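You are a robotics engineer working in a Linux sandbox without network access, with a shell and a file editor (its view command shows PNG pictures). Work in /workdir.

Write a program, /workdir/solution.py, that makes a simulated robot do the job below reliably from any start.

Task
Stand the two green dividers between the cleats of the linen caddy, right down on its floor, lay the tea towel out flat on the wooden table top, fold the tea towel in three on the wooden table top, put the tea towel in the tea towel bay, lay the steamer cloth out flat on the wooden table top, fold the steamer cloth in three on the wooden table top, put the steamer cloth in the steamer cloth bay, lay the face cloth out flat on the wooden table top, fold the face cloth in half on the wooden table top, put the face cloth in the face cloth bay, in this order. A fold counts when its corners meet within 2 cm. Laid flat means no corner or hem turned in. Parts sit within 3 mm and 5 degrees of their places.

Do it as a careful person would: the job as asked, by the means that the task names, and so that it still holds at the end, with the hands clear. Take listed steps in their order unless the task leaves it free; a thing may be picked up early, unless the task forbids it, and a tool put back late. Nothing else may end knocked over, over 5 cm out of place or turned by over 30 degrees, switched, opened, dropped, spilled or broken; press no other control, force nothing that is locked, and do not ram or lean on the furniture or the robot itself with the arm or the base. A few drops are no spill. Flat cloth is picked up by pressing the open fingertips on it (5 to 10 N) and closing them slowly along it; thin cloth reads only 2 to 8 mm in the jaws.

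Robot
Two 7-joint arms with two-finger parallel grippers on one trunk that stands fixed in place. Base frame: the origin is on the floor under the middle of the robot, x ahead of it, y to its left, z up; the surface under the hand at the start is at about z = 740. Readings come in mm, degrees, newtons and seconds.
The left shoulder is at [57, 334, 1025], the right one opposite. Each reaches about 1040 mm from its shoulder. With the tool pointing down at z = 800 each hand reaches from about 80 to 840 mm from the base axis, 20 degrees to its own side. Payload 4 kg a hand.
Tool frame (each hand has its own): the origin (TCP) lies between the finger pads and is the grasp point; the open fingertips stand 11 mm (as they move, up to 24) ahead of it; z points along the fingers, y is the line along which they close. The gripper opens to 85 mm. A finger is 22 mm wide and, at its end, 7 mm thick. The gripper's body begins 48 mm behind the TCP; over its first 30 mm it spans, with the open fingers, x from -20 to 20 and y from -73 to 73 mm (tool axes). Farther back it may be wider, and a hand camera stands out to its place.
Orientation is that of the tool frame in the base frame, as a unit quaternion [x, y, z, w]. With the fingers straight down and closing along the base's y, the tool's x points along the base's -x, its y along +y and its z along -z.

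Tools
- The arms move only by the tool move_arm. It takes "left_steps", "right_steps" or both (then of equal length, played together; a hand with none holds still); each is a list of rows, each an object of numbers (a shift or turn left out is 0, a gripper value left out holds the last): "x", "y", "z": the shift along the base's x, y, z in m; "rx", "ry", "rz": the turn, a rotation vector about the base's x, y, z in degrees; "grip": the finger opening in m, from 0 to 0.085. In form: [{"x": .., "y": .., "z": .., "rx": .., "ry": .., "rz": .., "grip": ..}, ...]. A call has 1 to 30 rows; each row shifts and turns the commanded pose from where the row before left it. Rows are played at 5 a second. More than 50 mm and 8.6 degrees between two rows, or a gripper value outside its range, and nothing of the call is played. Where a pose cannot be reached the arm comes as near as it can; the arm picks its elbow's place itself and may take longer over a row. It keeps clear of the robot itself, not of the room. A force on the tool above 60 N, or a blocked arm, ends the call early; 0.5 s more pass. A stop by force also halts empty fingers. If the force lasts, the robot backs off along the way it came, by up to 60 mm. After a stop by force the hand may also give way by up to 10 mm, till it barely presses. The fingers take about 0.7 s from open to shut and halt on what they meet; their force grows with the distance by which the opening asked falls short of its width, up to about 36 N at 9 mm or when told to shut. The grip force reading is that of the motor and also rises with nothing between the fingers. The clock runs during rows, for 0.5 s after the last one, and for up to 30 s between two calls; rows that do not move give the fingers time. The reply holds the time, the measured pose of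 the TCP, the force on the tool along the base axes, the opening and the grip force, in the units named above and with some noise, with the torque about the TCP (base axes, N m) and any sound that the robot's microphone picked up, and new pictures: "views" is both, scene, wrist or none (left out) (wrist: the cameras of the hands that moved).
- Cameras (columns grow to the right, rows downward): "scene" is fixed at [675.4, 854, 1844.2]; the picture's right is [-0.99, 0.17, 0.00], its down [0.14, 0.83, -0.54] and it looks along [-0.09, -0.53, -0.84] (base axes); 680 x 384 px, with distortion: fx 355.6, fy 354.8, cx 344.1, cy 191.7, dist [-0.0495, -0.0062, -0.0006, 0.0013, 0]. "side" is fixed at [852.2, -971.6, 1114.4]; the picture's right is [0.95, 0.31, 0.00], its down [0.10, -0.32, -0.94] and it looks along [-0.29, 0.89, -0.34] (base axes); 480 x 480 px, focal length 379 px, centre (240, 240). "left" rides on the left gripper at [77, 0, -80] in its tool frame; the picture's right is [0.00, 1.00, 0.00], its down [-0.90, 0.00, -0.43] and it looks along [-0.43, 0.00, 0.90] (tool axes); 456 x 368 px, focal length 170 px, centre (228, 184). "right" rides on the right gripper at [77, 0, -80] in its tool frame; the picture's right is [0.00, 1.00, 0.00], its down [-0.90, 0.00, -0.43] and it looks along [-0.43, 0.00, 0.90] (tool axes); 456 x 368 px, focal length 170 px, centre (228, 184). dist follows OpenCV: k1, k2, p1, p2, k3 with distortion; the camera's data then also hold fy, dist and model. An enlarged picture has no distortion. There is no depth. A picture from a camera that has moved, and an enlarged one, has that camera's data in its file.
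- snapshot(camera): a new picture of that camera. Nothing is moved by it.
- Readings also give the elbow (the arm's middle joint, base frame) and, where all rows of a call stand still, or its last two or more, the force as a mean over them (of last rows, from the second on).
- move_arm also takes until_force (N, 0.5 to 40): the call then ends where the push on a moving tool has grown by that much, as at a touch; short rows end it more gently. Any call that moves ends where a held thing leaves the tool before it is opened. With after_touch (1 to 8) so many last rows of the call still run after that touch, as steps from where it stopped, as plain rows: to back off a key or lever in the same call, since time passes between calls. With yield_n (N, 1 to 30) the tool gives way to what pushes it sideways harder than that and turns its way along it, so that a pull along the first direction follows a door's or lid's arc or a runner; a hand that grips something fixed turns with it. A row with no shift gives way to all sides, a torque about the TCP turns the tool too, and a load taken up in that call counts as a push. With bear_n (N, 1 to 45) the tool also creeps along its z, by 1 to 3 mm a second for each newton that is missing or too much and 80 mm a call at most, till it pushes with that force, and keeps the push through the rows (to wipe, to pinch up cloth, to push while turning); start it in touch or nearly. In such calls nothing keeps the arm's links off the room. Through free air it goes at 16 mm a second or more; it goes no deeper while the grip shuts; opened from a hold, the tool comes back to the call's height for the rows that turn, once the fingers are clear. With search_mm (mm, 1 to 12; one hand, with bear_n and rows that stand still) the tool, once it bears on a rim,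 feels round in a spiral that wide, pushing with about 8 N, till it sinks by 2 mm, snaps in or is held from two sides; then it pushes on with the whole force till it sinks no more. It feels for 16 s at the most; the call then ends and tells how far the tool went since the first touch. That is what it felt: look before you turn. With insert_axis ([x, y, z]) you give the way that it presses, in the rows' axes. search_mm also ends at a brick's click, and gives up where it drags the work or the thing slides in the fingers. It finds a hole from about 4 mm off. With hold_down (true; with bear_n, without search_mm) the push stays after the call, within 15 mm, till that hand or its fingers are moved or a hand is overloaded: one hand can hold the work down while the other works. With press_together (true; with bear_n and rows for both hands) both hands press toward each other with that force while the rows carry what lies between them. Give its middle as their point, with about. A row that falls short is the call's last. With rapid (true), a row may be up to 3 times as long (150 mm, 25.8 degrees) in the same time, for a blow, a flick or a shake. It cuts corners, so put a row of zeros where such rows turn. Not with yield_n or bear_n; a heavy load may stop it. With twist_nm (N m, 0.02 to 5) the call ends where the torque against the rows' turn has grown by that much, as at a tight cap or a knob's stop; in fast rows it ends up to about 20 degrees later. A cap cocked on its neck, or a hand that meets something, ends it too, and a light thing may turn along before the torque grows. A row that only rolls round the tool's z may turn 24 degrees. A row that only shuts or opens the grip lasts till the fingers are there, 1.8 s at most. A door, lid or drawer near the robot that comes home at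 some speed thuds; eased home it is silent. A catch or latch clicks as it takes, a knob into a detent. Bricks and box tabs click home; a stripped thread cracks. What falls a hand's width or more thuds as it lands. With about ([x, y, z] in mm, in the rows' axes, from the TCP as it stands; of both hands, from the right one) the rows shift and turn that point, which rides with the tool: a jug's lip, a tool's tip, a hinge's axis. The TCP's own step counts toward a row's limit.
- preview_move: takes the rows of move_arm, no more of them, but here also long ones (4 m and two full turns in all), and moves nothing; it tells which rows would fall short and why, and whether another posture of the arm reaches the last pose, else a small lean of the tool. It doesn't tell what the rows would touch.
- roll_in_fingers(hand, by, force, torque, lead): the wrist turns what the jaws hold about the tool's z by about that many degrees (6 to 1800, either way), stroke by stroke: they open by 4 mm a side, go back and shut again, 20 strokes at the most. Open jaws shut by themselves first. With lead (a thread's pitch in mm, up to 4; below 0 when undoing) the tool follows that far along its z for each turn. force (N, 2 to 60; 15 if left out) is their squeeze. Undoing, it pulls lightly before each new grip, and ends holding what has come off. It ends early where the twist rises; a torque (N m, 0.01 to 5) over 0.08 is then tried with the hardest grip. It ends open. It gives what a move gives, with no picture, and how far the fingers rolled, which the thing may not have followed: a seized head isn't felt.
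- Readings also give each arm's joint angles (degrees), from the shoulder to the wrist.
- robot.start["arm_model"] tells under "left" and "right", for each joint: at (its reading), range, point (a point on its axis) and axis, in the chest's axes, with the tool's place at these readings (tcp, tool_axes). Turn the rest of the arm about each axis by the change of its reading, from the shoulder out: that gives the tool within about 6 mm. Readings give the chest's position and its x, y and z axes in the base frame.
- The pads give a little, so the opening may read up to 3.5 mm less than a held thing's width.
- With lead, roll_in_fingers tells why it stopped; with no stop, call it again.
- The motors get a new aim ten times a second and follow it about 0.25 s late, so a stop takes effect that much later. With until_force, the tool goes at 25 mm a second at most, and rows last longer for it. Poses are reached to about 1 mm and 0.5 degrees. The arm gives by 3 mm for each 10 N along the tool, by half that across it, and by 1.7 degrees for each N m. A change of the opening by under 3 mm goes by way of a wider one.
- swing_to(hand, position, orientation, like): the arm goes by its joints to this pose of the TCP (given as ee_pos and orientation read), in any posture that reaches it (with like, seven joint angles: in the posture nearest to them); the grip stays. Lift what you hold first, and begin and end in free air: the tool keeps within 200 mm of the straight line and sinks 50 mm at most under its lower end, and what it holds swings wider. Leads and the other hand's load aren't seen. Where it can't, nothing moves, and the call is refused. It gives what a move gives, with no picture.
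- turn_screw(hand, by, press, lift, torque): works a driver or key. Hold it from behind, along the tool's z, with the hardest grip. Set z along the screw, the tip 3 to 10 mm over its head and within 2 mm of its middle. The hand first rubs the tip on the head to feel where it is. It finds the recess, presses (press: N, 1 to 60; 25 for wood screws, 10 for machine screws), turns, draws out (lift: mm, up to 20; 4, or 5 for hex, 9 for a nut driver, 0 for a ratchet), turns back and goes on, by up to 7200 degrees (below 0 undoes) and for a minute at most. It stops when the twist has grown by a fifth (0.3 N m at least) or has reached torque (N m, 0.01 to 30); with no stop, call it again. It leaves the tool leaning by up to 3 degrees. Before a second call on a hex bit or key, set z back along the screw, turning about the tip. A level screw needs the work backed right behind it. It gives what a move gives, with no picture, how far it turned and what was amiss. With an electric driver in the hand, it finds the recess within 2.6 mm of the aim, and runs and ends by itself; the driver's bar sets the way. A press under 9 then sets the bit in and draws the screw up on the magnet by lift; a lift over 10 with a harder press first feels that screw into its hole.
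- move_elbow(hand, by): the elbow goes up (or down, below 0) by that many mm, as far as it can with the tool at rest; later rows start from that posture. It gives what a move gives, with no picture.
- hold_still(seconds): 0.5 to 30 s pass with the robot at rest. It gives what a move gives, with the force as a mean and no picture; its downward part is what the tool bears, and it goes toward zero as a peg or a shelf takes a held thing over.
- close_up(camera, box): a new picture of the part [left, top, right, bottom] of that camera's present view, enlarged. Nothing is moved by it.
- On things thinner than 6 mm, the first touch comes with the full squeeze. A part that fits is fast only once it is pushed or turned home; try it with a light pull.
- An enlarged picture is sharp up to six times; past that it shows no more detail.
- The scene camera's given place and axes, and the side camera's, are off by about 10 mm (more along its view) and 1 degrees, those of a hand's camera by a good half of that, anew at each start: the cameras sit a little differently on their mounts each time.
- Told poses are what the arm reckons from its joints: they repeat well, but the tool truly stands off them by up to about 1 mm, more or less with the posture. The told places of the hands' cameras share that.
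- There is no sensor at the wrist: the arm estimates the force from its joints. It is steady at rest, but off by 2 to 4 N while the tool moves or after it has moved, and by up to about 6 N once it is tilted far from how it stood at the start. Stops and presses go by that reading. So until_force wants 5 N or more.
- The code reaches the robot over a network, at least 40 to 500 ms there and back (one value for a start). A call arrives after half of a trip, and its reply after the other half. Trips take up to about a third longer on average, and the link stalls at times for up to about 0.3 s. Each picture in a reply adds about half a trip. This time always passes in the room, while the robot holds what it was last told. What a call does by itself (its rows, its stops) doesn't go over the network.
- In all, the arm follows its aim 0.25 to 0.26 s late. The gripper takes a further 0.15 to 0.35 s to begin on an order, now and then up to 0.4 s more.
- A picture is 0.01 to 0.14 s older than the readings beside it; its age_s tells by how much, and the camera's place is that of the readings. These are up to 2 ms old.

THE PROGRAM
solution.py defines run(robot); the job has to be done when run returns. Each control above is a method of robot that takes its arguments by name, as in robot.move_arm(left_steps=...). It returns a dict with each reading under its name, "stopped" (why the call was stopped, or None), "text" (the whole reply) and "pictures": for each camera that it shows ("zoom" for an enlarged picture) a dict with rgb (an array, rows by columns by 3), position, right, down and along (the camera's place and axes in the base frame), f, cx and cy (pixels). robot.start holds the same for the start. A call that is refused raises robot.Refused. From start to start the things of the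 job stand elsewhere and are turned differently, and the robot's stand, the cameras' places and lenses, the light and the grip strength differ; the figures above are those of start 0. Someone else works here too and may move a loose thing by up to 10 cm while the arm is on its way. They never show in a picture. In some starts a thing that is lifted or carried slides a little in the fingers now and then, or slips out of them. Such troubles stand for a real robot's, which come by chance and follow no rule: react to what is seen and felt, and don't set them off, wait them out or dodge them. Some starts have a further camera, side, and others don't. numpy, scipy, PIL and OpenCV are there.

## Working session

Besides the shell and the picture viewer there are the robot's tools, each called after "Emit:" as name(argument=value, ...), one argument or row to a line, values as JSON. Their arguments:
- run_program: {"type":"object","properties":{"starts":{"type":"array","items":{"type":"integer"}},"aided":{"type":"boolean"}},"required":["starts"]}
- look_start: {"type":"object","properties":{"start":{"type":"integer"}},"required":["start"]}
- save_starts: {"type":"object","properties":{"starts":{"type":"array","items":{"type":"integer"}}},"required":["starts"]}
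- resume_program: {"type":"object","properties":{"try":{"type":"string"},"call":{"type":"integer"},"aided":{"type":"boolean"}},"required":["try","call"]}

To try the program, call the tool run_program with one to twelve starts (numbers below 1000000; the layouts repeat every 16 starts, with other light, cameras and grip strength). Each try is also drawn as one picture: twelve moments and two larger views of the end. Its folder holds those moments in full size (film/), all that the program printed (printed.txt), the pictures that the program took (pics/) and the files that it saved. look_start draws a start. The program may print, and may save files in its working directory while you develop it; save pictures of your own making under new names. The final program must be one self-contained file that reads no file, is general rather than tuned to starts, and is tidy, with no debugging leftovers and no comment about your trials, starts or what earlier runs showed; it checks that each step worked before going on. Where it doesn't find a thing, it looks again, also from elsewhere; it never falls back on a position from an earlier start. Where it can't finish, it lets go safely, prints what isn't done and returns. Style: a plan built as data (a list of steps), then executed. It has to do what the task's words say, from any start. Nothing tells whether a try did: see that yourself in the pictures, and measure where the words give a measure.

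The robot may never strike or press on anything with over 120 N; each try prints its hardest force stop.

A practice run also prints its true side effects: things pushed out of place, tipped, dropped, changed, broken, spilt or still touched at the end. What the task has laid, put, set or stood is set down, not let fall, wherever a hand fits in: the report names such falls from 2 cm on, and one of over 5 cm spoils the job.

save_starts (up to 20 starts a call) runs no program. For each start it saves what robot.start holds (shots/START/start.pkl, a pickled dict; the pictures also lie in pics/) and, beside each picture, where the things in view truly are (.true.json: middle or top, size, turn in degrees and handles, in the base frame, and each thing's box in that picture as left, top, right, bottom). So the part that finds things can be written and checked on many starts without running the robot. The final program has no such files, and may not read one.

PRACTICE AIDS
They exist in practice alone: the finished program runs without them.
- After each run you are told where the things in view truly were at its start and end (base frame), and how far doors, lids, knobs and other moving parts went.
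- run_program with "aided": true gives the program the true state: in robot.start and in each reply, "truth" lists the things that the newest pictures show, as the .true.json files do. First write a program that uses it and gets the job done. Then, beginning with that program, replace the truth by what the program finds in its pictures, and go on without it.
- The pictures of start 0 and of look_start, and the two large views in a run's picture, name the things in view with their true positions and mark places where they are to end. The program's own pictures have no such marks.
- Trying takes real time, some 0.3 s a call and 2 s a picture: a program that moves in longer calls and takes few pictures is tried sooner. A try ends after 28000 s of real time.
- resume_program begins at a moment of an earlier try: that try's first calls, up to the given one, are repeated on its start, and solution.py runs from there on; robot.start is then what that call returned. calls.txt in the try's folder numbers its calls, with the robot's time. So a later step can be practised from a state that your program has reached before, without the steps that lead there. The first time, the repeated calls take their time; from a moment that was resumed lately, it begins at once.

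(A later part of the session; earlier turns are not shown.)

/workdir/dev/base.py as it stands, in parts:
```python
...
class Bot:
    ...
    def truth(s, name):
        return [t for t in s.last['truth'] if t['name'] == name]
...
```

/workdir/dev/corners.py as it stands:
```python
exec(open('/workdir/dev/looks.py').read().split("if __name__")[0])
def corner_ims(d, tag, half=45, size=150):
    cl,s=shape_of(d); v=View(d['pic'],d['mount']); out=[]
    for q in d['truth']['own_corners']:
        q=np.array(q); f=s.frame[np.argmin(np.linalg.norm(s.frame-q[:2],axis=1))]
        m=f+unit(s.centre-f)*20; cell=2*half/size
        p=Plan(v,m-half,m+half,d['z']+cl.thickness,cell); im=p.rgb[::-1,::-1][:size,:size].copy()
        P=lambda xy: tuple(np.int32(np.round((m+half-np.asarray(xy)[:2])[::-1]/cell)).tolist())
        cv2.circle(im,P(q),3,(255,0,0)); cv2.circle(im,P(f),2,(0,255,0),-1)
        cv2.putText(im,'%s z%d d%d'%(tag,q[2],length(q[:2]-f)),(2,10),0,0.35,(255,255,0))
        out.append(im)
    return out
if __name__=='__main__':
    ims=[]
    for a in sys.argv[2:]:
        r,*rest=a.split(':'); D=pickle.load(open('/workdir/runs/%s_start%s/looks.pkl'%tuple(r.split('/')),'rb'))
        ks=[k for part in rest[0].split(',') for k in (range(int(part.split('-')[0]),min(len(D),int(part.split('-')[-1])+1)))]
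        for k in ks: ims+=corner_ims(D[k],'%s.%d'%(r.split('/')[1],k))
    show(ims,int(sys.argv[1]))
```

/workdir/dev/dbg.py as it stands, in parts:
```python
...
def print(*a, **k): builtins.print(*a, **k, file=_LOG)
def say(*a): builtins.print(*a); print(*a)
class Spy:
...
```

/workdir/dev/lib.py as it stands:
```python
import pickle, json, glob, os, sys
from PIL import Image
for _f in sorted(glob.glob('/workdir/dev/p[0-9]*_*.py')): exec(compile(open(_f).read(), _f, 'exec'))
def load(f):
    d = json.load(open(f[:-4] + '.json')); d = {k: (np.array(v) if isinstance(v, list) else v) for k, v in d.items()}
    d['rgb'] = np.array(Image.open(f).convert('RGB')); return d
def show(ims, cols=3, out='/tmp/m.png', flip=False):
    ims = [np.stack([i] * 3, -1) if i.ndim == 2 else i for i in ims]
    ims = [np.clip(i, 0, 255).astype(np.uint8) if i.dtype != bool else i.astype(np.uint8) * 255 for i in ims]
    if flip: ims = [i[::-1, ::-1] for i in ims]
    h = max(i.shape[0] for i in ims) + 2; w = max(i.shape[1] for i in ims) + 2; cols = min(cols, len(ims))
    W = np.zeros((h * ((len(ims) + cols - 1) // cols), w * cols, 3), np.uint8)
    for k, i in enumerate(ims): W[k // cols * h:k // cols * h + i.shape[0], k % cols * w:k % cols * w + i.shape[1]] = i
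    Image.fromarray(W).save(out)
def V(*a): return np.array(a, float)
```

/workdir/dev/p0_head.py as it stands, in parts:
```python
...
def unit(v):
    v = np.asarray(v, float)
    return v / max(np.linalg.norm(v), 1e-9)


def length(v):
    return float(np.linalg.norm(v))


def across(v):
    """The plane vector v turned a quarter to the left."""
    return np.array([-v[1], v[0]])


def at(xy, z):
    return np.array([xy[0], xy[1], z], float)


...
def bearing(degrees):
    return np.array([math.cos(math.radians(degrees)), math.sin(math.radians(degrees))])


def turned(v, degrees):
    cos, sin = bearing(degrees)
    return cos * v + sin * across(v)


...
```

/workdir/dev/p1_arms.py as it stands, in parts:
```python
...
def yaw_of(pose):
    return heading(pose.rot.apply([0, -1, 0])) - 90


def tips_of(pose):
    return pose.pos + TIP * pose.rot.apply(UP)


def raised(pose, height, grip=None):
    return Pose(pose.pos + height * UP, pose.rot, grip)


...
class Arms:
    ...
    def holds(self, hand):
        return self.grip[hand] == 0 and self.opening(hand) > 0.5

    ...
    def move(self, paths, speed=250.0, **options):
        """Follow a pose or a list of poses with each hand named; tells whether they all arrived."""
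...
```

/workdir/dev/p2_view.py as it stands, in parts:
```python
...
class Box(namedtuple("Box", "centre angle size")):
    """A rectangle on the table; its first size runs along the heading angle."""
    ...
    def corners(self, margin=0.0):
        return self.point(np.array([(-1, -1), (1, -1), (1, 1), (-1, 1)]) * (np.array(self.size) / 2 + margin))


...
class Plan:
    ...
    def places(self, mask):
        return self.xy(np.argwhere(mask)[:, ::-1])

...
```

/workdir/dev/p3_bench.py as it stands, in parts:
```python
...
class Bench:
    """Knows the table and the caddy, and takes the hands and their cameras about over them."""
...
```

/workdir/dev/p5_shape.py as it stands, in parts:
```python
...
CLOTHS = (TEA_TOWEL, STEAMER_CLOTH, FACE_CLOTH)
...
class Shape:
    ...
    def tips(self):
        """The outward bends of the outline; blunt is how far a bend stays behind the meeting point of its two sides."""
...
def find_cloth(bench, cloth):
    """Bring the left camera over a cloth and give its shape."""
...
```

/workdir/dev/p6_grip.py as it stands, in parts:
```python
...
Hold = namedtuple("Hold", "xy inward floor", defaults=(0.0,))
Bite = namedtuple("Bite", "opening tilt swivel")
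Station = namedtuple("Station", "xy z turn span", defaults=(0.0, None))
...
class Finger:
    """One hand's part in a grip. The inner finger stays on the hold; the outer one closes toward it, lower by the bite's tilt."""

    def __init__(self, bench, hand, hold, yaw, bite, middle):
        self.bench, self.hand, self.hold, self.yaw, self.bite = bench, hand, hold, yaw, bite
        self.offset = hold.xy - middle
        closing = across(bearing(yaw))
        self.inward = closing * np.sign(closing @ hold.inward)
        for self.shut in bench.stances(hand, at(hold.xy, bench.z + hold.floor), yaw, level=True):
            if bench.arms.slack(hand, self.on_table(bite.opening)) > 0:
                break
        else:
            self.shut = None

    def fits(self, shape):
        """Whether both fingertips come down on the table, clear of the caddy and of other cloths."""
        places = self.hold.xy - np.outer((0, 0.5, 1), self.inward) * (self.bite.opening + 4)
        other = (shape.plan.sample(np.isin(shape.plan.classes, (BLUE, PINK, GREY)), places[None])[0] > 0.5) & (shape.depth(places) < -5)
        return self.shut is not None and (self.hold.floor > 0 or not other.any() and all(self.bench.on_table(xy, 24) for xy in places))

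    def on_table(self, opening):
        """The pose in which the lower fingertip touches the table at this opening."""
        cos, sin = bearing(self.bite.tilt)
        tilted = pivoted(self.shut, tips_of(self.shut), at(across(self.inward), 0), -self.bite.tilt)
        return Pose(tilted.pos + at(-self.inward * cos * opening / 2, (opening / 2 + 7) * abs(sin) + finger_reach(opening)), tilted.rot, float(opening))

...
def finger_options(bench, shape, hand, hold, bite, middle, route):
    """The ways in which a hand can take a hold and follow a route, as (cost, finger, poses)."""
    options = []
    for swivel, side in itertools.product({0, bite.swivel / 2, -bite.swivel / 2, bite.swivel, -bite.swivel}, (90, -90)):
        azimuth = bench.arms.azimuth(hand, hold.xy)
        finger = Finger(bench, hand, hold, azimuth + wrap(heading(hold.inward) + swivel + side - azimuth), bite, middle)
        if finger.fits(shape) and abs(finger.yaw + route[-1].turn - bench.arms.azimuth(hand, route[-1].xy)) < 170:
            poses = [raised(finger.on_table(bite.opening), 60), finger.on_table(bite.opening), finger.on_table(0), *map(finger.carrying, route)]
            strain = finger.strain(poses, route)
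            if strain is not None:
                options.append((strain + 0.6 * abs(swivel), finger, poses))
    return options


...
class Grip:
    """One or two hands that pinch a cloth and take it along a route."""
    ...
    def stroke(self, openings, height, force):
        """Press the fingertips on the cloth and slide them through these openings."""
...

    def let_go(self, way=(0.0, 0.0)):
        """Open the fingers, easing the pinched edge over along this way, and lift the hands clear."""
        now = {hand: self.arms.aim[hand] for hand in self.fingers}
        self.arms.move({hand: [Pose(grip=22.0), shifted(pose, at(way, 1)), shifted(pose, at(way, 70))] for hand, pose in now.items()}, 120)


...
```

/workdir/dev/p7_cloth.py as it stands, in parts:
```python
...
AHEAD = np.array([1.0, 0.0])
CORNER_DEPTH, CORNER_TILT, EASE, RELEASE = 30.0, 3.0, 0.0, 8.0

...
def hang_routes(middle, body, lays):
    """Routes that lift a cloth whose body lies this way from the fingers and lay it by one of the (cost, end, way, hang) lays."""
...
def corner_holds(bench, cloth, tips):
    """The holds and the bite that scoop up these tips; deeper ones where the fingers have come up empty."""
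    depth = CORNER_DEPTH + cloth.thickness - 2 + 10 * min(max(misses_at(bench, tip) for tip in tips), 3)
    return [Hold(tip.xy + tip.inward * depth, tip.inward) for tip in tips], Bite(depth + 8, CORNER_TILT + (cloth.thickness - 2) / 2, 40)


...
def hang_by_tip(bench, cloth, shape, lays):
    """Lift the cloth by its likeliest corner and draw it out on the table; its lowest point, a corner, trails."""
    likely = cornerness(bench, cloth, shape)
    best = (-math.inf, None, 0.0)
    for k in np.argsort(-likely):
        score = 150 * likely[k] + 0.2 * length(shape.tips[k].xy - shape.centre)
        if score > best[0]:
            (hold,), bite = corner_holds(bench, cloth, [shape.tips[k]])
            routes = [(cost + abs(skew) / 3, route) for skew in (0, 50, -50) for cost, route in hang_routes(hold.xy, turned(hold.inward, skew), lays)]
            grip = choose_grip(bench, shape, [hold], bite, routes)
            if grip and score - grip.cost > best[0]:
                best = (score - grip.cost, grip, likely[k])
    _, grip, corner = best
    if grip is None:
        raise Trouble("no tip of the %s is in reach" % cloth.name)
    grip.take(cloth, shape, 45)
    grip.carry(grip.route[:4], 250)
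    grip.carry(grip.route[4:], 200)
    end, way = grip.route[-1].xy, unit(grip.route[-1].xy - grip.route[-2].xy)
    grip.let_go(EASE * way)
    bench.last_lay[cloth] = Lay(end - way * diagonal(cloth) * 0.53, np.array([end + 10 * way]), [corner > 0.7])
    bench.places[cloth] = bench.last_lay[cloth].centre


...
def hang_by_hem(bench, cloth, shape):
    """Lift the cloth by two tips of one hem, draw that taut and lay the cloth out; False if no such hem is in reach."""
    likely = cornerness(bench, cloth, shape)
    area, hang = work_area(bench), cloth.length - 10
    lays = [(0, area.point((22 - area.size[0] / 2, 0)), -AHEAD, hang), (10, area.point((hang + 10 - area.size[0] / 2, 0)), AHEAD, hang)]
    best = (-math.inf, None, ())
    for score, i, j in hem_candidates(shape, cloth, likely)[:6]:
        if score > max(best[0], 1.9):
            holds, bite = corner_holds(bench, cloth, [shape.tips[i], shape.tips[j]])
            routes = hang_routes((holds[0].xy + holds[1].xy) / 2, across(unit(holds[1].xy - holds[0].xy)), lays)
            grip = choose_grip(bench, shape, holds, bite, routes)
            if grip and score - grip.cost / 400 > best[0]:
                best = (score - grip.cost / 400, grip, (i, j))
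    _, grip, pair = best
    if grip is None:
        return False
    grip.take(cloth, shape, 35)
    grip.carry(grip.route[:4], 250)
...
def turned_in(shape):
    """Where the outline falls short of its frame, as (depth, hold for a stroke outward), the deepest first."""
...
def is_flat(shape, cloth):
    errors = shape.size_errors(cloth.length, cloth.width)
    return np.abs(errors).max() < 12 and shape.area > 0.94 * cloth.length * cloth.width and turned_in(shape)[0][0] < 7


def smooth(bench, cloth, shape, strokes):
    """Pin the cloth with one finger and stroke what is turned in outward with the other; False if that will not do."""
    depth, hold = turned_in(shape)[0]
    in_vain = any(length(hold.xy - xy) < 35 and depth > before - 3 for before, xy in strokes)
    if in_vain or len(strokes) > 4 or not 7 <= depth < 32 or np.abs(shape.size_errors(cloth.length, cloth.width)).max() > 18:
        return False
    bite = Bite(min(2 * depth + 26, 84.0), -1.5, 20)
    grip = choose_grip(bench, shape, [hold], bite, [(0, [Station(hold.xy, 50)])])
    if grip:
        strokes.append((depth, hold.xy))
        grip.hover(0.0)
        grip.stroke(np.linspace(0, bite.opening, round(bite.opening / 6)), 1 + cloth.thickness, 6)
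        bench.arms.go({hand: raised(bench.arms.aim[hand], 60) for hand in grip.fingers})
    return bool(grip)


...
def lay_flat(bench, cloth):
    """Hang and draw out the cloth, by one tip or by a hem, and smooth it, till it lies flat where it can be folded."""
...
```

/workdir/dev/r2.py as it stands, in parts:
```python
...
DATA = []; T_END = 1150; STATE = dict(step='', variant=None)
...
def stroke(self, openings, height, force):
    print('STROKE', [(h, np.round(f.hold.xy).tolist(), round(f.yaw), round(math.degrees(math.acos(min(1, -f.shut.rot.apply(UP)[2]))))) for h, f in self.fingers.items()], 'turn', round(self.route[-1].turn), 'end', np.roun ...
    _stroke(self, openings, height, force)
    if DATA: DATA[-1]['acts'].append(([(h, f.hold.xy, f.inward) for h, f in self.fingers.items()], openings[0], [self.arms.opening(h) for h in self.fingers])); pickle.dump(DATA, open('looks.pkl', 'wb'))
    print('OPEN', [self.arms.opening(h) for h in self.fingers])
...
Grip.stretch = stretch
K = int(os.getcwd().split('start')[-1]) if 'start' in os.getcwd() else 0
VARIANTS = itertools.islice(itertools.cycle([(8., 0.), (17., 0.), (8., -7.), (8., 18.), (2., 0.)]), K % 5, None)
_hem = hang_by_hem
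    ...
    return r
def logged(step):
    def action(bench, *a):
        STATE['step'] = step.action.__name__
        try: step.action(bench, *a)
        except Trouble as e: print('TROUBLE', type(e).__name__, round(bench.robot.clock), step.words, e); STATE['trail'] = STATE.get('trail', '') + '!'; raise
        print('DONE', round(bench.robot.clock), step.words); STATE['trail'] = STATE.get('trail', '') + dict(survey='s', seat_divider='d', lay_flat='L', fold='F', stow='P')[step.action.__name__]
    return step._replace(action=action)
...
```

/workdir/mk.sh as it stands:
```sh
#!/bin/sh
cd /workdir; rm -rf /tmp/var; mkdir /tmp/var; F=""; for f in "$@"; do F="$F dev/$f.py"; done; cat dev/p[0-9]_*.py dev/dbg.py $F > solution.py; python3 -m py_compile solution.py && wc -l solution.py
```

```bash
cd /workdir && cat > dev/rs.py <<'EOF'
def resumed(robot, run, look):
    k = int(run.split('/')[1])
    class R:
        def __getattr__(s, n): return getattr(robot, n)
    r = R(); st = pickle.load(open('/workdir/shots/%d/start.pkl' % (k % 16), 'rb'))
    r.start = dict({a: st[a] for a in ('arm_model', 'chest position')}, **robot.start)
    spy = Spy(r); b = Bench(spy)
    D = pickle.load(open('/workdir/runs/%s_start%s/looks.pkl' % tuple(run.split('/')), 'rb')); d = D[look]
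    b.mount['left'] = [e for e in D if not e['bay']][0]['mount']
    if any(e['bay'] for e in D): b.mount['right'] = [e for e in D if e['bay']][0]['mount']
    (b.low, b.high), b.caddy, b.z = d['table'], Box(*d['caddy']), d['z']
    cloth = [c for c in CLOTHS if c.name == d['name']][0]
    b.places[cloth] = (d['low'] + d['high']) / 2
    return b, cloth
def guarded(f):
    def run(robot):
        try: f(robot)
        except Enough: pass
        except Exception as e: print(traceback.format_exc()); say('FAIL', repr(e)[:200])
    return run
EOF
cat > dev/lk.sh <<'EOF'
#!/bin/sh
grep -E "^(LOOK|VARIANT|TROUBLE|DONE|SPAN|OPEN|NOTE)" /workdir/runs/$1_start$2/log.txt | sed -e 's/lay_flat //; s/ sides \[[0-9, ]*\]$//; s/, /,/g; s/ towel//; s/ cloth//' | cut -c1-${W:-170}
EOF
chmod +x dev/lk.sh
python3 - <<'EOF'
p='/workdir/dev/p7_cloth.py'; s=open(p).read()
s=s.replace("routes = hang_routes((holds[0].xy + holds[1].xy) / 2, across(unit(holds[1].xy - holds[0].xy)), lays)","routes = hang_routes((holds[0].xy + holds[1].xy) / 2, across(unit(holds[0].xy - holds[1].xy)), lays)")
s=s.replace("not 7 <= depth < 32","not 8 <= depth < 32").replace("turned_in(shape)[0][0] < 7","turned_in(shape)[0][0] < 8")
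open(p,'w').write(s)
EOF
cat > dev/x8.py <<'EOF'
VARIANTS = itertools.cycle([(8., 0.), (8., 18.), (4., 35.)])
@guarded
def run(robot):
    b, cloth = resumed(robot, '018/21', 11)
    for rep in range(3):
        shape = find_cloth(b, cloth)
        hang_by_hem(b, cloth, shape)
        strokes = []
        while True:
            shape = find_cloth(b, cloth)
            if not smooth(b, cloth, shape, strokes): break
        print('NOTE flat', is_flat(shape, cloth))
EOF
./mk.sh r2 rs x8; python3 -c "
import pickle;D=pickle.load(open('/workdir/runs/018_start21/looks.pkl','rb'));print(D[11]['n'])"
```

```text
1553 solution.py
190
```

Emit:
resume_program(
  try="018_start21",
  call=188,
  aided=true,
)

```text
start 21: the program ran to its end; ended at 510 s after 99 calls; force stops 0; side effects: none; picture: runs/019_start21/film.png
truly, at the start (base frame, mm): caddy divider middle [547.0, 46.0, 761.0], turned -5.0 degrees; caddy divider middle [498.0, -22.0, 761.0], turned -3.0 degrees; tea towel middle [363.0, 430.0, 756.0], its own corners [[322.0, 560.0, 759.0], [284.0, 508.0, 744.0], [470.0, 331.0, 748.0], [470.0, 354.0, 741.0]], 26% lying open; wooden table top top [601.0, 200.0, 740.0], turned -90.0 degrees; tea towel bay top [384.0, -210.0, 746.0], turned -90.0 degrees; steamer cloth middle [640.0, 528.0, 758.0], its own corners [[587.0, 549.0, 741.0], [645.0, 464.0, 741.0], [691.0, 495.0, 741.0], [610.0, 642.0, 741.0]], 29% lying open; steamer cloth bay top [538.0, -210.0, 746.0], turned -90.0 degrees; face cloth middle [668.0, 241.0, 757.0], its own corners [[565.0, 260.0, 743.0], [632.0, 195.0, 751.0], [805.0, 211.0, 743.0], [634.0, 334.0, 744.0]], 39% lying open; face cloth bay top [688.0, -210.0, 746.0], turned -90.0 degrees; linen caddy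 middle [534.0, -210.0, 762.0], turned -90.0 degrees
truly, at the end (base frame, mm): caddy divider middle [598.0, -209.0, 767.0], turned 90.0 degrees; caddy divider middle [468.0, -209.0, 767.0], turned 90.0 degrees; tea towel middle [573.0, 127.0, 742.0], its own corners [[401.0, -22.0, 745.0], [388.0, 219.0, 761.0], [743.0, 270.0, 752.0], [776.0, 29.0, 750.0]], 99% lying open; wooden table top top [601.0, 200.0, 740.0], turned -90.0 degrees; tea towel bay top [379.0, -210.0, 746.0], turned -90.0 degrees; steamer cloth middle [640.0, 528.0, 758.0], its own corners [[587.0, 549.0, 741.0], [645.0, 464.0, 741.0], [691.0, 495.0, 741.0], [610.0, 642.0, 741.0]], 29% lying open; steamer cloth bay top [532.0, -210.0, 746.0], turned -90.0 degrees; face cloth middle [531.0, 701.0, 751.0], its own corners [[665.0, 647.0, 743.0], [519.0, 721.0, 742.0], [368.0, 738.0, 753.0], [550.0, 587.0, 745.0]], 48% lying open; face cloth bay top [682.0, -210.0, 746.0], turned -90.0 degrees; linen caddy middle [529.0, -210.0, 762.0], turned -90.0 degrees; orange t-shirt middle [405.0, -594.0, 777.0], its own corners (two of the hem, then the upper outer ends) [[335.0, -596.0, 747.0], [396.0, -597.0, 746.0], [435.0, -691.0, 746.0], [348.0, -516.0, 751.0]], the middle of its top edge [490.0, -593.0, 748.0], 19% lying open; washing basket middle [503.0, -605.0, 777.0], turned -90.0 degrees; orange t-shirt middle [607.0, -613.0, 778.0], its own corners (two of the hem, then the upper outer ends) [[591.0, -656.0, 746.0], [594.0, -590.0, 746.0], [590.0, -523.0, 746.0], [646.0, -671.0, 746.0]], the middle of its top edge [611.0, -576.0, 793.0], 18% lying open
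```

```bash
cd /workdir && dev/lk.sh 019 21; python3 dev/corners.py 8 019/21:0-15
```

```text
LOOK 0  tea area 1.03 sides [383. 253. 386. 254.] fault 12 [[707,-9,741],[716,228,741],[351,275,741],[340,26,741]] open 0.99 top 753
OPEN [1.6,2.3]
SPAN 204 212
VARIANT (8.0,0.0)
LOOK 1  tea area 1.03 sides [384. 253. 386. 256.] fault 11 [[396,-41,747],[365,194,749],[719,266,754],[752,33,751]] open 0.99 top 754
OPEN [48.8]
LOOK 2  tea area 1.03 sides [384. 253. 385. 255.] fault 9 [[396,-41,747],[356,199,757],[719,266,754],[752,33,751]] open 0.99 top 757
OPEN [45.2]
LOOK 3  tea area 1.03 sides [386. 254. 384. 255.] fault 5 [[397,-41,747],[357,198,757],[720,267,754],[764,29,752]] open 0.99 top 757
NOTE flat True
LOOK 4  tea area 1.03 sides [387. 254. 384. 255.] fault 5 [[397,-41,747],[357,198,757],[720,267,754],[764,29,752]] open 0.99 top 757
OPEN [2.3,1.6]
SPAN 205 231
VARIANT (8.0,18.0)
LOOK 5  tea area 1.03 sides [389. 254. 381. 255.] fault 19 [[724,65,741],[661,290,749],[318,272,741],[342,29,747]] open 0.98 top 756
OPEN [65.3]
LOOK 6  tea area 1.03 sides [389. 253. 380. 256.] fault 17 [[724,65,741],[668,290,744],[319,273,741],[342,29,747]] open 0.99 top 752
NOTE flat False
LOOK 7  tea area 1.03 sides [389. 253. 380. 256.] fault 17 [[724,65,741],[668,290,744],[319,273,741],[342,29,747]] open 0.99 top 752
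OPEN [2.3,2.3]
SPAN 204 216
VARIANT (4.0,35.0)
LOOK 8  tea area 1.03 sides [388. 256. 383. 255.] fault 18 [[396,-20,745],[398,214,747],[743,268,752],[769,34,752]] open 0.99 top 752
OPEN [63.2]
LOOK 9  tea area 1.03 sides [388. 256. 381. 254.] fault 10 [[396,-19,745],[386,221,761],[743,268,752],[769,34,752]] open 0.99 top 761
OPEN [46.0]
LOOK 10  tea area 1.04 sides [389. 256. 382. 254.] fault 8 [[401,-22,745],[386,220,761],[743,270,752],[776,29,750]] open 0.99 top 761
OPEN [43.9]
LOOK 11  tea area 1.03 sides [389. 256. 381. 254.] fault 9 [[401,-22,745],[388,219,761],[743,270,752],[776,29,750]] open 0.99 top 761
NOTE flat False
```

View /tmp/m.png

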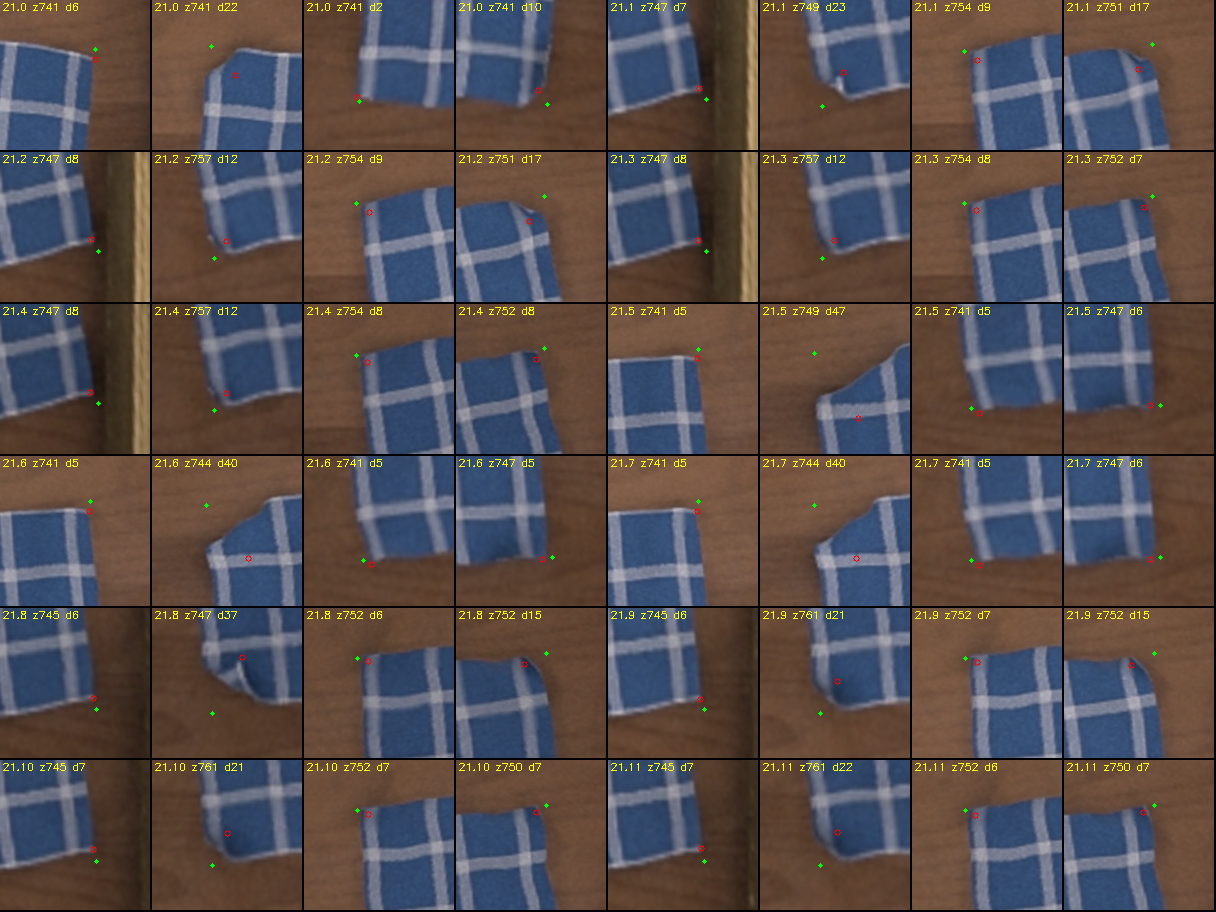

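```bash
cd /workdir && cp dev/p6_grip.py /tmp/p6_v1.py && cp dev/p7_cloth.py /tmp/p7_v1.py && python3 - <<'EOF'
p='/workdir/dev/p6_grip.py'; s=open(p).read()
s=s.replace('Bite = namedtuple("Bite", "opening tilt swivel")','Bite = namedtuple("Bite", "opening tilt swivel share", defaults=(1.0,))')
s=s.replace("places = self.hold.xy - np.outer((0, 0.5, 1), self.inward) * (self.bite.opening + 4)","places = self.hold.xy - np.outer(self.bite.share - np.array([0, 0.5, 1]), self.inward) * (self.bite.opening + 4)")
s=s.replace("at(-self.inward * cos * opening / 2, (opening","at(-self.inward * cos * opening * (self.bite.share - 0.5), (opening")
s=s.replace('''    def let_go(self, way=(0.0, 0.0)):''','''    def unpinch(self, cloth):
        """Press the fingertips on the table and open them there, so that they draw the pinched crease flat."""
        poses = {hand: self.arms.aim[hand] for hand in self.fingers}
        fingers = [Finger(self.bench, hand, Hold(tips_of(pose)[:2], pose.rot.apply([0, 1, 0])[:2]), yaw_of(pose), self.fingers[hand].bite, 0)
                   for hand, pose in poses.items()]
        if not all(finger.shut for finger in fingers):
            return self.let_go()
        Grip(self.bench, fingers, self.route, 0).stroke(np.arange(0, self.opening + OVER, 6.0), 1 + cloth.thickness, PRESS)
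        self.arms.move({hand: raised(self.arms.aim[hand], 70) for hand in self.fingers})

    def let_go(self, way=(0.0, 0.0)):''')
open(p,'w').write(s)
p='/workdir/dev/p7_cloth.py'; s=open(p).read()
s=s.replace("across(unit(holds[0].xy - holds[1].xy)), lays)","across(unit(holds[1].xy - holds[0].xy)), lays)")
s=s.replace("CORNER_DEPTH, CORNER_TILT, EASE, RELEASE = 30.0, 3.0, 0.0, 8.0","CORNER_DEPTH, CORNER_OPENING, OVER, PRESS, EASE, RELEASE = 28.0, 38.0, 14, 5, 0.0, 8.0")
s=s.replace("return [Hold(tip.xy + tip.inward * depth, tip.inward) for tip in tips], Bite(depth + 8, CORNER_TILT + (cloth.thickness - 2) / 2, 40)",
 "return [Hold(tip.xy + tip.inward * depth, across(tip.inward)) for tip in tips], Bite(CORNER_OPENING + depth - CORNER_DEPTH, 0.0, 30, 0.5)")
s=s.replace("hang_routes(hold.xy, turned(hold.inward, skew), lays)","hang_routes(hold.xy, turned(shape.tips[k].inward, skew), lays)")
s=s.replace("grip.let_go(EASE * way)","grip.unpinch(cloth)")
open(p,'w').write(s)
p='/workdir/dev/r2.py'; s=open(p).read()
a=s.index("K = int(os.getcwd()"); b=s.index("def logged(step)")
s=s[:a]+"K = int(os.getcwd().split('start')[-1]) if 'start' in os.getcwd() else 0\n"+s[b:]
s=s.replace("    if DATA: DATA[-1]['acts']","    if DATA and (openings[0] > 0 or openings[-1] < 1 or next(iter(self.fingers.values())).bite.tilt < 0): DATA[-1]['acts']")
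open(p,'w').write(s)
EOF
cat > dev/x8.py <<'EOF'
T_END = 330
@guarded
def run(robot):
    b, cloth = resumed(robot, '018/18', 1)
    lay_flat(b, cloth)
    print('NOTE flat')
EOF
./mk.sh r2 rs x8; python3 -c "
import pickle
for k in (18,21,16):
    D=pickle.load(open('/workdir/runs/018_start%d/looks.pkl'%k,'rb'));print(D[1]['n'])"
```

```text
1548 solution.py
84
80
82
```

Emit:
resume_program(
  try="018_start18",
  call=82,
  aided=true,
)

```text
start 18: the program ran to its end; ended at 352 s after 89 calls; force stops 0; side effects: none; picture: runs/020_start18/film.png
truly, at the start (base frame, mm): caddy divider middle [420.0, 173.0, 761.0], turned 34.0 degrees; caddy divider middle [408.0, 49.0, 761.0], turned 4.0 degrees; tea towel middle [320.0, 447.0, 756.0], its own corners [[240.0, 563.0, 764.0], [222.0, 504.0, 741.0], [462.0, 391.0, 741.0], [444.0, 418.0, 741.0]], 27% lying open; wooden table top top [551.0, 250.0, 740.0], turned -90.0 degrees; tea towel bay top [334.0, -160.0, 746.0], turned -90.0 degrees; steamer cloth middle [622.0, 489.0, 755.0], its own corners [[607.0, 542.0, 741.0], [587.0, 440.0, 748.0], [626.0, 411.0, 748.0], [686.0, 595.0, 741.0]], 32% lying open; steamer cloth bay top [488.0, -160.0, 746.0], turned -90.0 degrees; face cloth middle [654.0, 217.0, 760.0], its own corners [[580.0, 281.0, 743.0], [602.0, 180.0, 743.0], [777.0, 137.0, 743.0], [698.0, 306.0, 744.0]], 34% lying open; face cloth bay top [638.0, -160.0, 746.0], turned -90.0 degrees; linen caddy middle [484.0, -160.0, 762.0], turned -90.0 degrees
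truly, at the end (base frame, mm): caddy divider middle [546.0, -161.0, 767.0], turned 90.0 degrees; caddy divider middle [416.0, -160.0, 767.0], turned 90.0 degrees; tea towel middle [589.0, 193.0, 747.0], its own corners [[645.0, 138.0, 741.0], [810.0, 184.0, 756.0], [447.0, 134.0, 748.0], [393.0, 237.0, 741.0]], 63% lying open; wooden table top top [551.0, 250.0, 740.0], turned -90.0 degrees; tea towel bay top [327.0, -160.0, 746.0], turned -90.0 degrees; steamer cloth middle [622.0, 494.0, 754.0], its own corners [[607.0, 541.0, 742.0], [588.0, 440.0, 748.0], [675.0, 417.0, 741.0], [670.0, 611.0, 741.0]], 32% lying open; steamer cloth bay top [481.0, -160.0, 746.0], turned -90.0 degrees; face cloth middle [460.0, 742.0, 752.0], its own corners [[595.0, 700.0, 743.0], [421.0, 791.0, 743.0], [308.0, 766.0, 743.0], [451.0, 652.0, 744.0]], 42% lying open; face cloth bay top [631.0, -160.0, 746.0], turned -90.0 degrees; linen caddy middle [477.0, -160.0, 762.0], turned -90.0 degrees; orange t-shirt middle [355.0, -544.0, 777.0], its own corners (two of the hem, then the upper outer ends) [[285.0, -546.0, 747.0], [346.0, -547.0, 746.0], [385.0, -641.0, 746.0], [298.0, -466.0, 751.0]], the middle of its top edge [440.0, -543.0, 748.0], 19% lying open; washing basket middle [453.0, -555.0, 777.0], turned -90.0 degrees; orange t-shirt middle [557.0, -563.0, 778.0], its own corners (two of the hem, then the upper outer ends) [[541.0, -606.0, 746.0], [544.0, -540.0, 746.0], [540.0, -473.0, 746.0], [596.0, -621.0, 746.0]], the middle of its top edge [561.0, -526.0, 793.0], 18% lying open
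```

```bash
cd /workdir; dev/lk.sh 020 18; S=230 H=240 python3 dev/looks.py 5 020/18
```

```text
LOOK 0  tea area 0.28 sides [103. 311. 150. 275.] fault 73 [[240,563,764],[222,504,741],[462,391,741],[444,418,741]] open 0.27 top 799
OPEN [2.0,5.0]
SPAN 232 366
OPEN [48.8,48.8]
LOOK 1  tea area 0.38 sides [122. 423. 160. 285.] fault 43 [[740,452,753],[607,399,747],[732,64,743],[594,171,744]] open 0.36 top 770
OPEN [2.3,1.7]
SPAN 210 390
OPEN [47.5,48.8]
LOOK 2  tea area 0.57 sides [ 97. 307. 220. 440.] fault 13 [[548,374,745],[335,480,741],[429,134,743],[323,75,744]] open 0.53 top 768
OPEN [3.3,2.3]
SPAN 226 389
OPEN [48.5,49.2]
LOOK 3  tea area 0.54 sides [ 58. 431. 233. 339.] fault 21 [[745,468,745],[528,377,746],[691,71,741],[611,148,741]] open 0.50 top 772
OPEN [6.3]
OPEN [48.8]
LOOK 4  tea area 0.51 sides [332. 161. 388. 164.] fault 56 [[439,243,741],[471,316,782],[794,146,745],[668,132,750]] open 0.47 top 782
OPEN [7.3]
OPEN [48.5]
```

View /tmp/m.png

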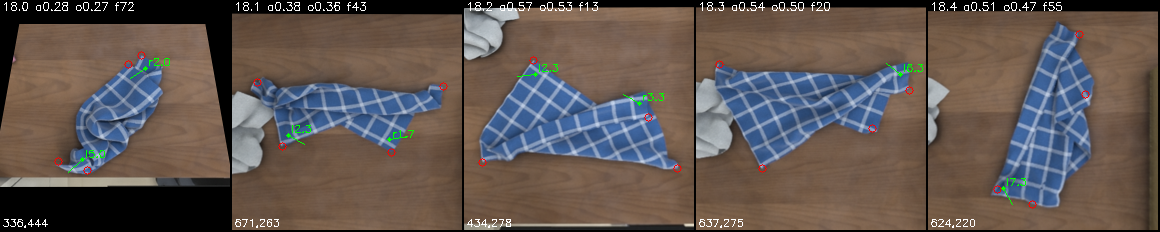

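```bash
cd /workdir && cat > dev/x8.py <<'EOF'
_cand = hem_candidates
def hem_candidates(shape, cloth, likely):
    T = np.array(B.robot.truth[cloth.name][0]['own_corners'])[:, :2]
    ks = [int(np.argmin([length(t.xy - T[k]) for t in shape.tips])) for k in PAIR]
    return [(3, i, j) for s, i, j in _cand(shape, cloth, likely * 0 + 0.9) if {i, j} == set(ks)]
@guarded
def run(robot):
    global B, PAIR, CORNER_DEPTH, CORNER_OPENING
    B, cloth = resumed(robot, '018/18', 5)
    PAIR = (0, 1)
    for CORNER_DEPTH, CORNER_OPENING in ((28., 38.), (28., 38.), (22., 36.)):
        shape = find_cloth(B, cloth)
        print('NOTE', hang_by_hem(B, cloth, shape))
    find_cloth(B, cloth)
EOF
./mk.sh r2 rs x8; python3 -c "
import pickle
D=pickle.load(open('/workdir/runs/018_start18/looks.pkl','rb'));print(D[5]['n'])"
```

```text
1556 solution.py
145
```

Emit:
resume_program(
  try="018_start18",
  call=143,
  aided=true,
)

```text
start 18: the program ran to its end; ended at 393 s after 56 calls; force stops 0; side effects: none; picture: runs/021_start18/film.png
truly, at the start (base frame, mm): caddy divider middle [420.0, 173.0, 761.0], turned 34.0 degrees; caddy divider middle [408.0, 49.0, 761.0], turned 4.0 degrees; tea towel middle [320.0, 447.0, 756.0], its own corners [[240.0, 563.0, 764.0], [222.0, 504.0, 741.0], [462.0, 391.0, 741.0], [444.0, 418.0, 741.0]], 27% lying open; wooden table top top [551.0, 250.0, 740.0], turned -90.0 degrees; tea towel bay top [334.0, -160.0, 746.0], turned -90.0 degrees; steamer cloth middle [622.0, 489.0, 755.0], its own corners [[607.0, 542.0, 741.0], [587.0, 440.0, 748.0], [626.0, 411.0, 748.0], [686.0, 595.0, 741.0]], 32% lying open; steamer cloth bay top [488.0, -160.0, 746.0], turned -90.0 degrees; face cloth middle [654.0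, 217.0, 760.0], its own corners [[580.0, 281.0, 743.0], [602.0, 180.0, 743.0], [777.0, 137.0, 743.0], [698.0, 306.0, 744.0]], 34% lying open; face cloth bay top [638.0, -160.0, 746.0], turned -90.0 degrees; linen caddy middle [484.0, -160.0, 762.0], turned -90.0 degrees
truly, at the end (base frame, mm): caddy divider middle [546.0, -161.0, 767.0], turned 90.0 degrees; caddy divider middle [416.0, -160.0, 767.0], turned 90.0 degrees; tea towel middle [559.0, 184.0, 742.0], its own corners [[741.0, 314.0, 742.0], [753.0, 77.0, 742.0], [379.0, 48.0, 743.0], [370.0, 291.0, 748.0]], 96% lying open; wooden table top top [551.0, 250.0, 740.0], turned -90.0 degrees; tea towel bay top [327.0, -160.0, 746.0], turned -90.0 degrees; steamer cloth middle [627.0, 488.0, 754.0], its own corners [[607.0, 542.0, 741.0], [588.0, 440.0, 748.0], [661.0, 399.0, 741.0], [686.0, 596.0, 741.0]], 34% lying open; steamer cloth bay top [481.0, -160.0, 746.0], turned -90.0 degrees; face cloth middle [460.0, 742.0, 752.0], its own corners [[595.0, 700.0, 743.0], [421.0, 791.0, 743.0], [308.0, 766.0, 743.0], [451.0, 652.0, 744.0]], 42% lying open; face cloth bay top [631.0, -160.0, 746.0], turned -90.0 degrees; linen caddy middle [477.0, -160.0, 762.0], turned -90.0 degrees; orange t-shirt middle [355.0, -544.0, 777.0], its own corners (two of the hem, then the upper outer ends) [[285.0, -546.0, 747.0], [346.0, -547.0, 746.0], [385.0, -641.0, 746.0], [298.0, -466.0, 751.0]], the middle of its top edge [440.0, -543.0, 748.0], 19% lying open; washing basket middle [453.0, -555.0, 777.0], turned -90.0 degrees; orange t-shirt middle [557.0, -563.0, 778.0], its own corners (two of the hem, then the upper outer ends) [[541.0, -606.0, 746.0], [544.0, -540.0, 746.0], [540.0, -473.0, 746.0], [596.0, -621.0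, 746.0]], the middle of its top edge [561.0, -526.0, 793.0], 18% lying open
```

```bash
cd /workdir && dev/lk.sh 021 18; python3 dev/corners.py 8 021/18:0-3; cp /tmp/m.png /tmp/m1.png; S=300 H=230 python3 dev/looks.py 4 021/18; python3 -c "
from PIL import Image
a=Image.open('/tmp/m1.png');b=Image.open('/tmp/m.png');W=Image.new('RGB',(max(a.width,b.width),a.height+b.height));W.paste(a,(0,0));W.paste(b,(0,a.height));W.save('/tmp/m.png')"
```

```text
LOOK 0  tea area 1.03 sides [387. 255. 384. 254.] fault 12 [[718,316,744],[719,69,741],[341,63,742],[342,301,747]] open 0.98 top 754
OPEN [2.3,2.3]
SPAN 210 202
OPEN [48.5,48.5]
NOTE True
LOOK 1  tea area 1.00 sides [371. 243. 383. 261.] fault 14 [[742,315,742],[722,76,741],[372,56,743],[371,300,747]] open 0.94 top 757
OPEN [3.6,2.3]
SPAN 191 196
OPEN [49.2,48.5]
NOTE True
LOOK 2  tea area 0.99 sides [356. 255. 380. 258.] fault 14 [[741,308,741],[743,67,744],[394,23,743],[375,266,748]] open 0.93 top 757
OPEN [5.3,2.3]
SPAN 206 201
OPEN [48.5,48.5]
NOTE True
LOOK 3  tea area 1.01 sides [375. 254. 377. 258.] fault 14 [[741,314,742],[753,77,742],[379,48,743],[370,291,748]] open 0.96 top 757
```

View /tmp/m.png

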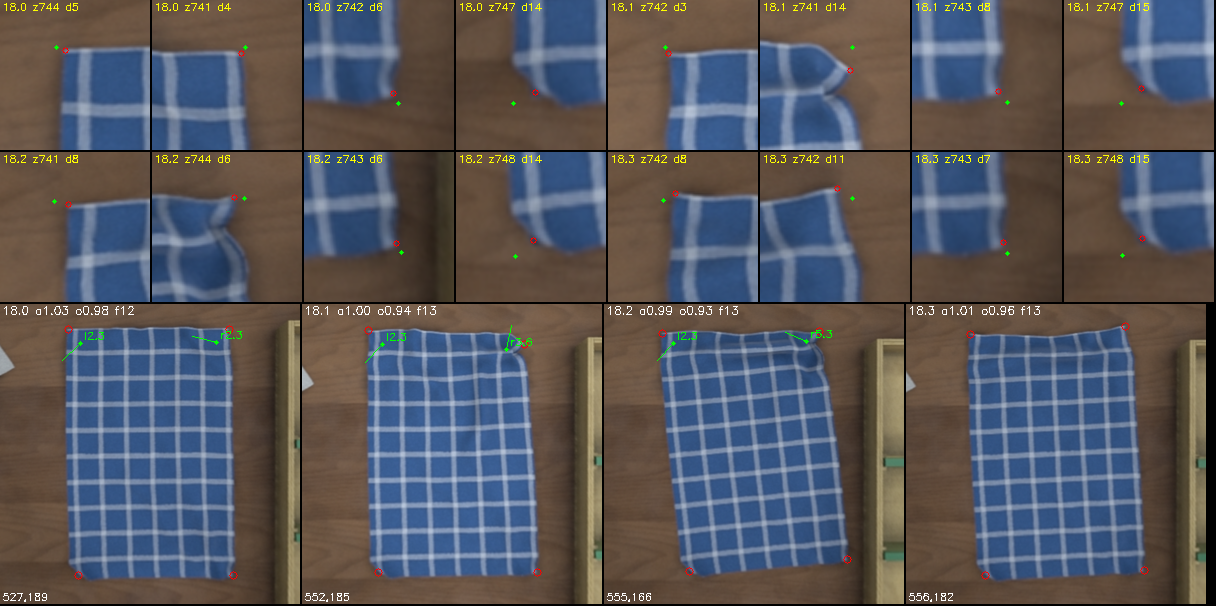

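```bash
cd /workdir && python3 - <<'EOF'
p='/workdir/dev/p6_grip.py'; s=open(p).read()
s=s.replace('Bite = namedtuple("Bite", "opening tilt swivel share", defaults=(1.0,))','Bite = namedtuple("Bite", "opening tilt swivel crosswise", defaults=(False,))')
s=s.replace('''    """One hand's part in a grip. The inner finger stays on the hold; the outer one closes toward it, lower by the bite's tilt."""''',
'''    """One hand's part in a grip. It moves inward by half its opening as it closes, along that way or crosswise, and ends on the hold."""''')
s=s.replace('''        closing = across(bearing(yaw))
        self.inward = closing * np.sign(closing @ hold.inward)
''','''        way = bearing(yaw if bite.crosswise else yaw + 90)
        self.inward = way * np.sign(way @ hold.inward)
''')
s=s.replace("places = self.hold.xy - np.outer(self.bite.share - np.array([0, 0.5, 1]), self.inward) * (self.bite.opening + 4)",
"places = self.hold.xy + (np.outer((-1, 0, 1), bearing(self.yaw + 90)) - self.inward) * (self.bite.opening / 2 + 2)")
s=s.replace("at(-self.inward * cos * opening * (self.bite.share - 0.5), (opening","at(-self.inward * cos * opening / 2, (opening")
s=s.replace("bite.swivel, -bite.swivel}, (90, -90)):","bite.swivel, -bite.swivel}, (0, 180) if bite.crosswise else (90, -90)):")
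s=s.replace("strain + 0.6 * abs(swivel)","strain + 2 * abs(swivel)")
a=s.index("        poses = {hand: self.arms.aim[hand] for hand in self.fingers}\n        fingers = [Finger"); b=s.index("        if not all(finger.shut")
s=s[:a]+'''        fingers = []
        for hand, f in self.fingers.items():
            pose, turn = self.arms.aim[hand], self.route[-1].turn
            fingers.append(Finger(self.bench, hand, Hold(tips_of(pose)[:2], turned(f.inward, turn)), f.yaw + turn, f.bite, 0))
'''+s[b:]
open(p,'w').write(s)
p='/workdir/dev/p7_cloth.py'; s=open(p).read()
s=s.replace("return [Hold(tip.xy + tip.inward * depth, across(tip.inward)) for tip in tips], Bite(CORNER_OPENING + depth - CORNER_DEPTH, 0.0, 30, 0.5)",
 "opening = CORNER_OPENING + depth - CORNER_DEPTH\n    return [Hold(tip.xy + tip.inward * (depth + opening / 2), tip.inward) for tip in tips], Bite(opening, 0.0, 24, True)")
open(p,'w').write(s)
EOF
cat > dev/x8.py <<'EOF'
_cand = hem_candidates
def hem_candidates(shape, cloth, likely):
    T = np.array(B.robot.truth[cloth.name][0]['own_corners'])[:, :2]
    ks = [int(np.argmin([length(t.xy - T[k]) for t in shape.tips])) for k in PAIR]
    return [(3, i, j) for s, i, j in _cand(shape, cloth, likely * 0 + 0.9) if {i, j} == set(ks)]
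@guarded
def run(robot):
    global B, PAIR, CORNER_DEPTH, CORNER_OPENING, OVER
    B, cloth = resumed(robot, '018/18', 5)
    for PAIR, CORNER_DEPTH, CORNER_OPENING, OVER in (((2, 3), 24., 36., 14), ((1, 2), 24., 36., 14), ((0, 3), 24., 36., 14), ((0, 3), 18., 30., 14)):
        shape = find_cloth(B, cloth)
        print('NOTE', hang_by_hem(B, cloth, shape))
    find_cloth(B, cloth)
EOF
./mk.sh r2 rs x8
cat > dev/both.sh <<'EOF'
#!/bin/sh
cd /workdir; python3 dev/corners.py 8 "$@"; cp /tmp/m.png /tmp/m1.png; S=${S:-240} H=${H:-230} python3 dev/looks.py 5 "$@"; python3 -c "
from PIL import Image
a=Image.open('/tmp/m1.png');b=Image.open('/tmp/m.png');W=Image.new('RGB',(max(a.width,b.width),a.height+b.height));W.paste(a,(0,0));W.paste(b,(0,a.height));W.save('/tmp/m.png')"
EOF
chmod +x dev/both.sh
```

```text
1557 solution.py
```

Emit:
resume_program(
  try="018_start18",
  call=143,
  aided=true,
)

```text
start 18: the program ran to its end; ended at 311 s after 28 calls; force stops 0; side effects: none; picture: runs/022_start18/film.png
truly, at the start (base frame, mm): caddy divider middle [420.0, 173.0, 761.0], turned 34.0 degrees; caddy divider middle [408.0, 49.0, 761.0], turned 4.0 degrees; tea towel middle [320.0, 447.0, 756.0], its own corners [[240.0, 563.0, 764.0], [222.0, 504.0, 741.0], [462.0, 391.0, 741.0], [444.0, 418.0, 741.0]], 27% lying open; wooden table top top [551.0, 250.0, 740.0], turned -90.0 degrees; tea towel bay top [334.0, -160.0, 746.0], turned -90.0 degrees; steamer cloth middle [622.0, 489.0, 755.0], its own corners [[607.0, 542.0, 741.0], [587.0, 440.0, 748.0], [626.0, 411.0, 748.0], [686.0, 595.0, 741.0]], 32% lying open; steamer cloth bay top [488.0, -160.0, 746.0], turned -90.0 degrees; face cloth middle [654.0, 217.0, 760.0],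 its own corners [[580.0, 281.0, 743.0], [602.0, 180.0, 743.0], [777.0, 137.0, 743.0], [698.0, 306.0, 744.0]], 34% lying open; face cloth bay top [638.0, -160.0, 746.0], turned -90.0 degrees; linen caddy middle [484.0, -160.0, 762.0], turned -90.0 degrees
truly, at the end (base frame, mm): caddy divider middle [546.0, -161.0, 767.0], turned 90.0 degrees; caddy divider middle [416.0, -160.0, 767.0], turned 90.0 degrees; tea towel middle [511.0, 195.0, 742.0], its own corners [[703.0, 315.0, 742.0], [693.0, 74.0, 741.0], [334.0, 70.0, 744.0], [325.0, 307.0, 751.0]], 93% lying open; wooden table top top [551.0, 250.0, 740.0], turned -90.0 degrees; tea towel bay top [327.0, -160.0, 746.0], turned -90.0 degrees; steamer cloth middle [627.0, 488.0, 754.0], its own corners [[607.0, 542.0, 741.0], [588.0, 440.0, 748.0], [661.0, 399.0, 741.0], [686.0, 596.0, 741.0]], 34% lying open; steamer cloth bay top [481.0, -160.0, 746.0], turned -90.0 degrees; face cloth middle [460.0, 742.0, 752.0], its own corners [[595.0, 700.0, 743.0], [421.0, 791.0, 743.0], [308.0, 766.0, 743.0], [451.0, 652.0, 744.0]], 42% lying open; face cloth bay top [631.0, -160.0, 746.0], turned -90.0 degrees; linen caddy middle [477.0, -160.0, 762.0], turned -90.0 degrees
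FAIL Trouble('the fingers missed the tea towel')
```

```bash
cd /workdir && dev/lk.sh 022 18; grep STROKE runs/022_start18/log.txt | cut -c1-140; dev/both.sh 022/18:0-5
```

```text
LOOK 0  tea area 1.03 sides [387. 255. 384. 254.] fault 13 [[718,316,744],[719,69,741],[341,63,742],[342,301,747]] open 0.98 top 754
OPEN [2.0,2.6]
SPAN 181 196
OPEN [48.8,47.9]
NOTE True
LOOK 1  tea area 1.02 sides [375. 259. 389. 249.] fault 9 [[700,319,742],[697,71,741],[331,65,741],[322,308,752]] open 0.97 top 753
OPEN [2.3,0.0]
STROKE [('left', [373.0, 275.0], -38, 0), ('right', [366.0, 94.0], 48, 0)] turn 2 end [357. 193.] cost 5
STROKE [('left', [357.0, 292.0], -35, 0), ('right', [358.0, 94.0], 51, 0)] turn 2 end [357. 193.] cost 0
STROKE [('right', [353.0, 98.0], 55, 0), ('left', [666.0, 100.0], -43, 0)] turn 90 end [715. 193.] cost 38
```

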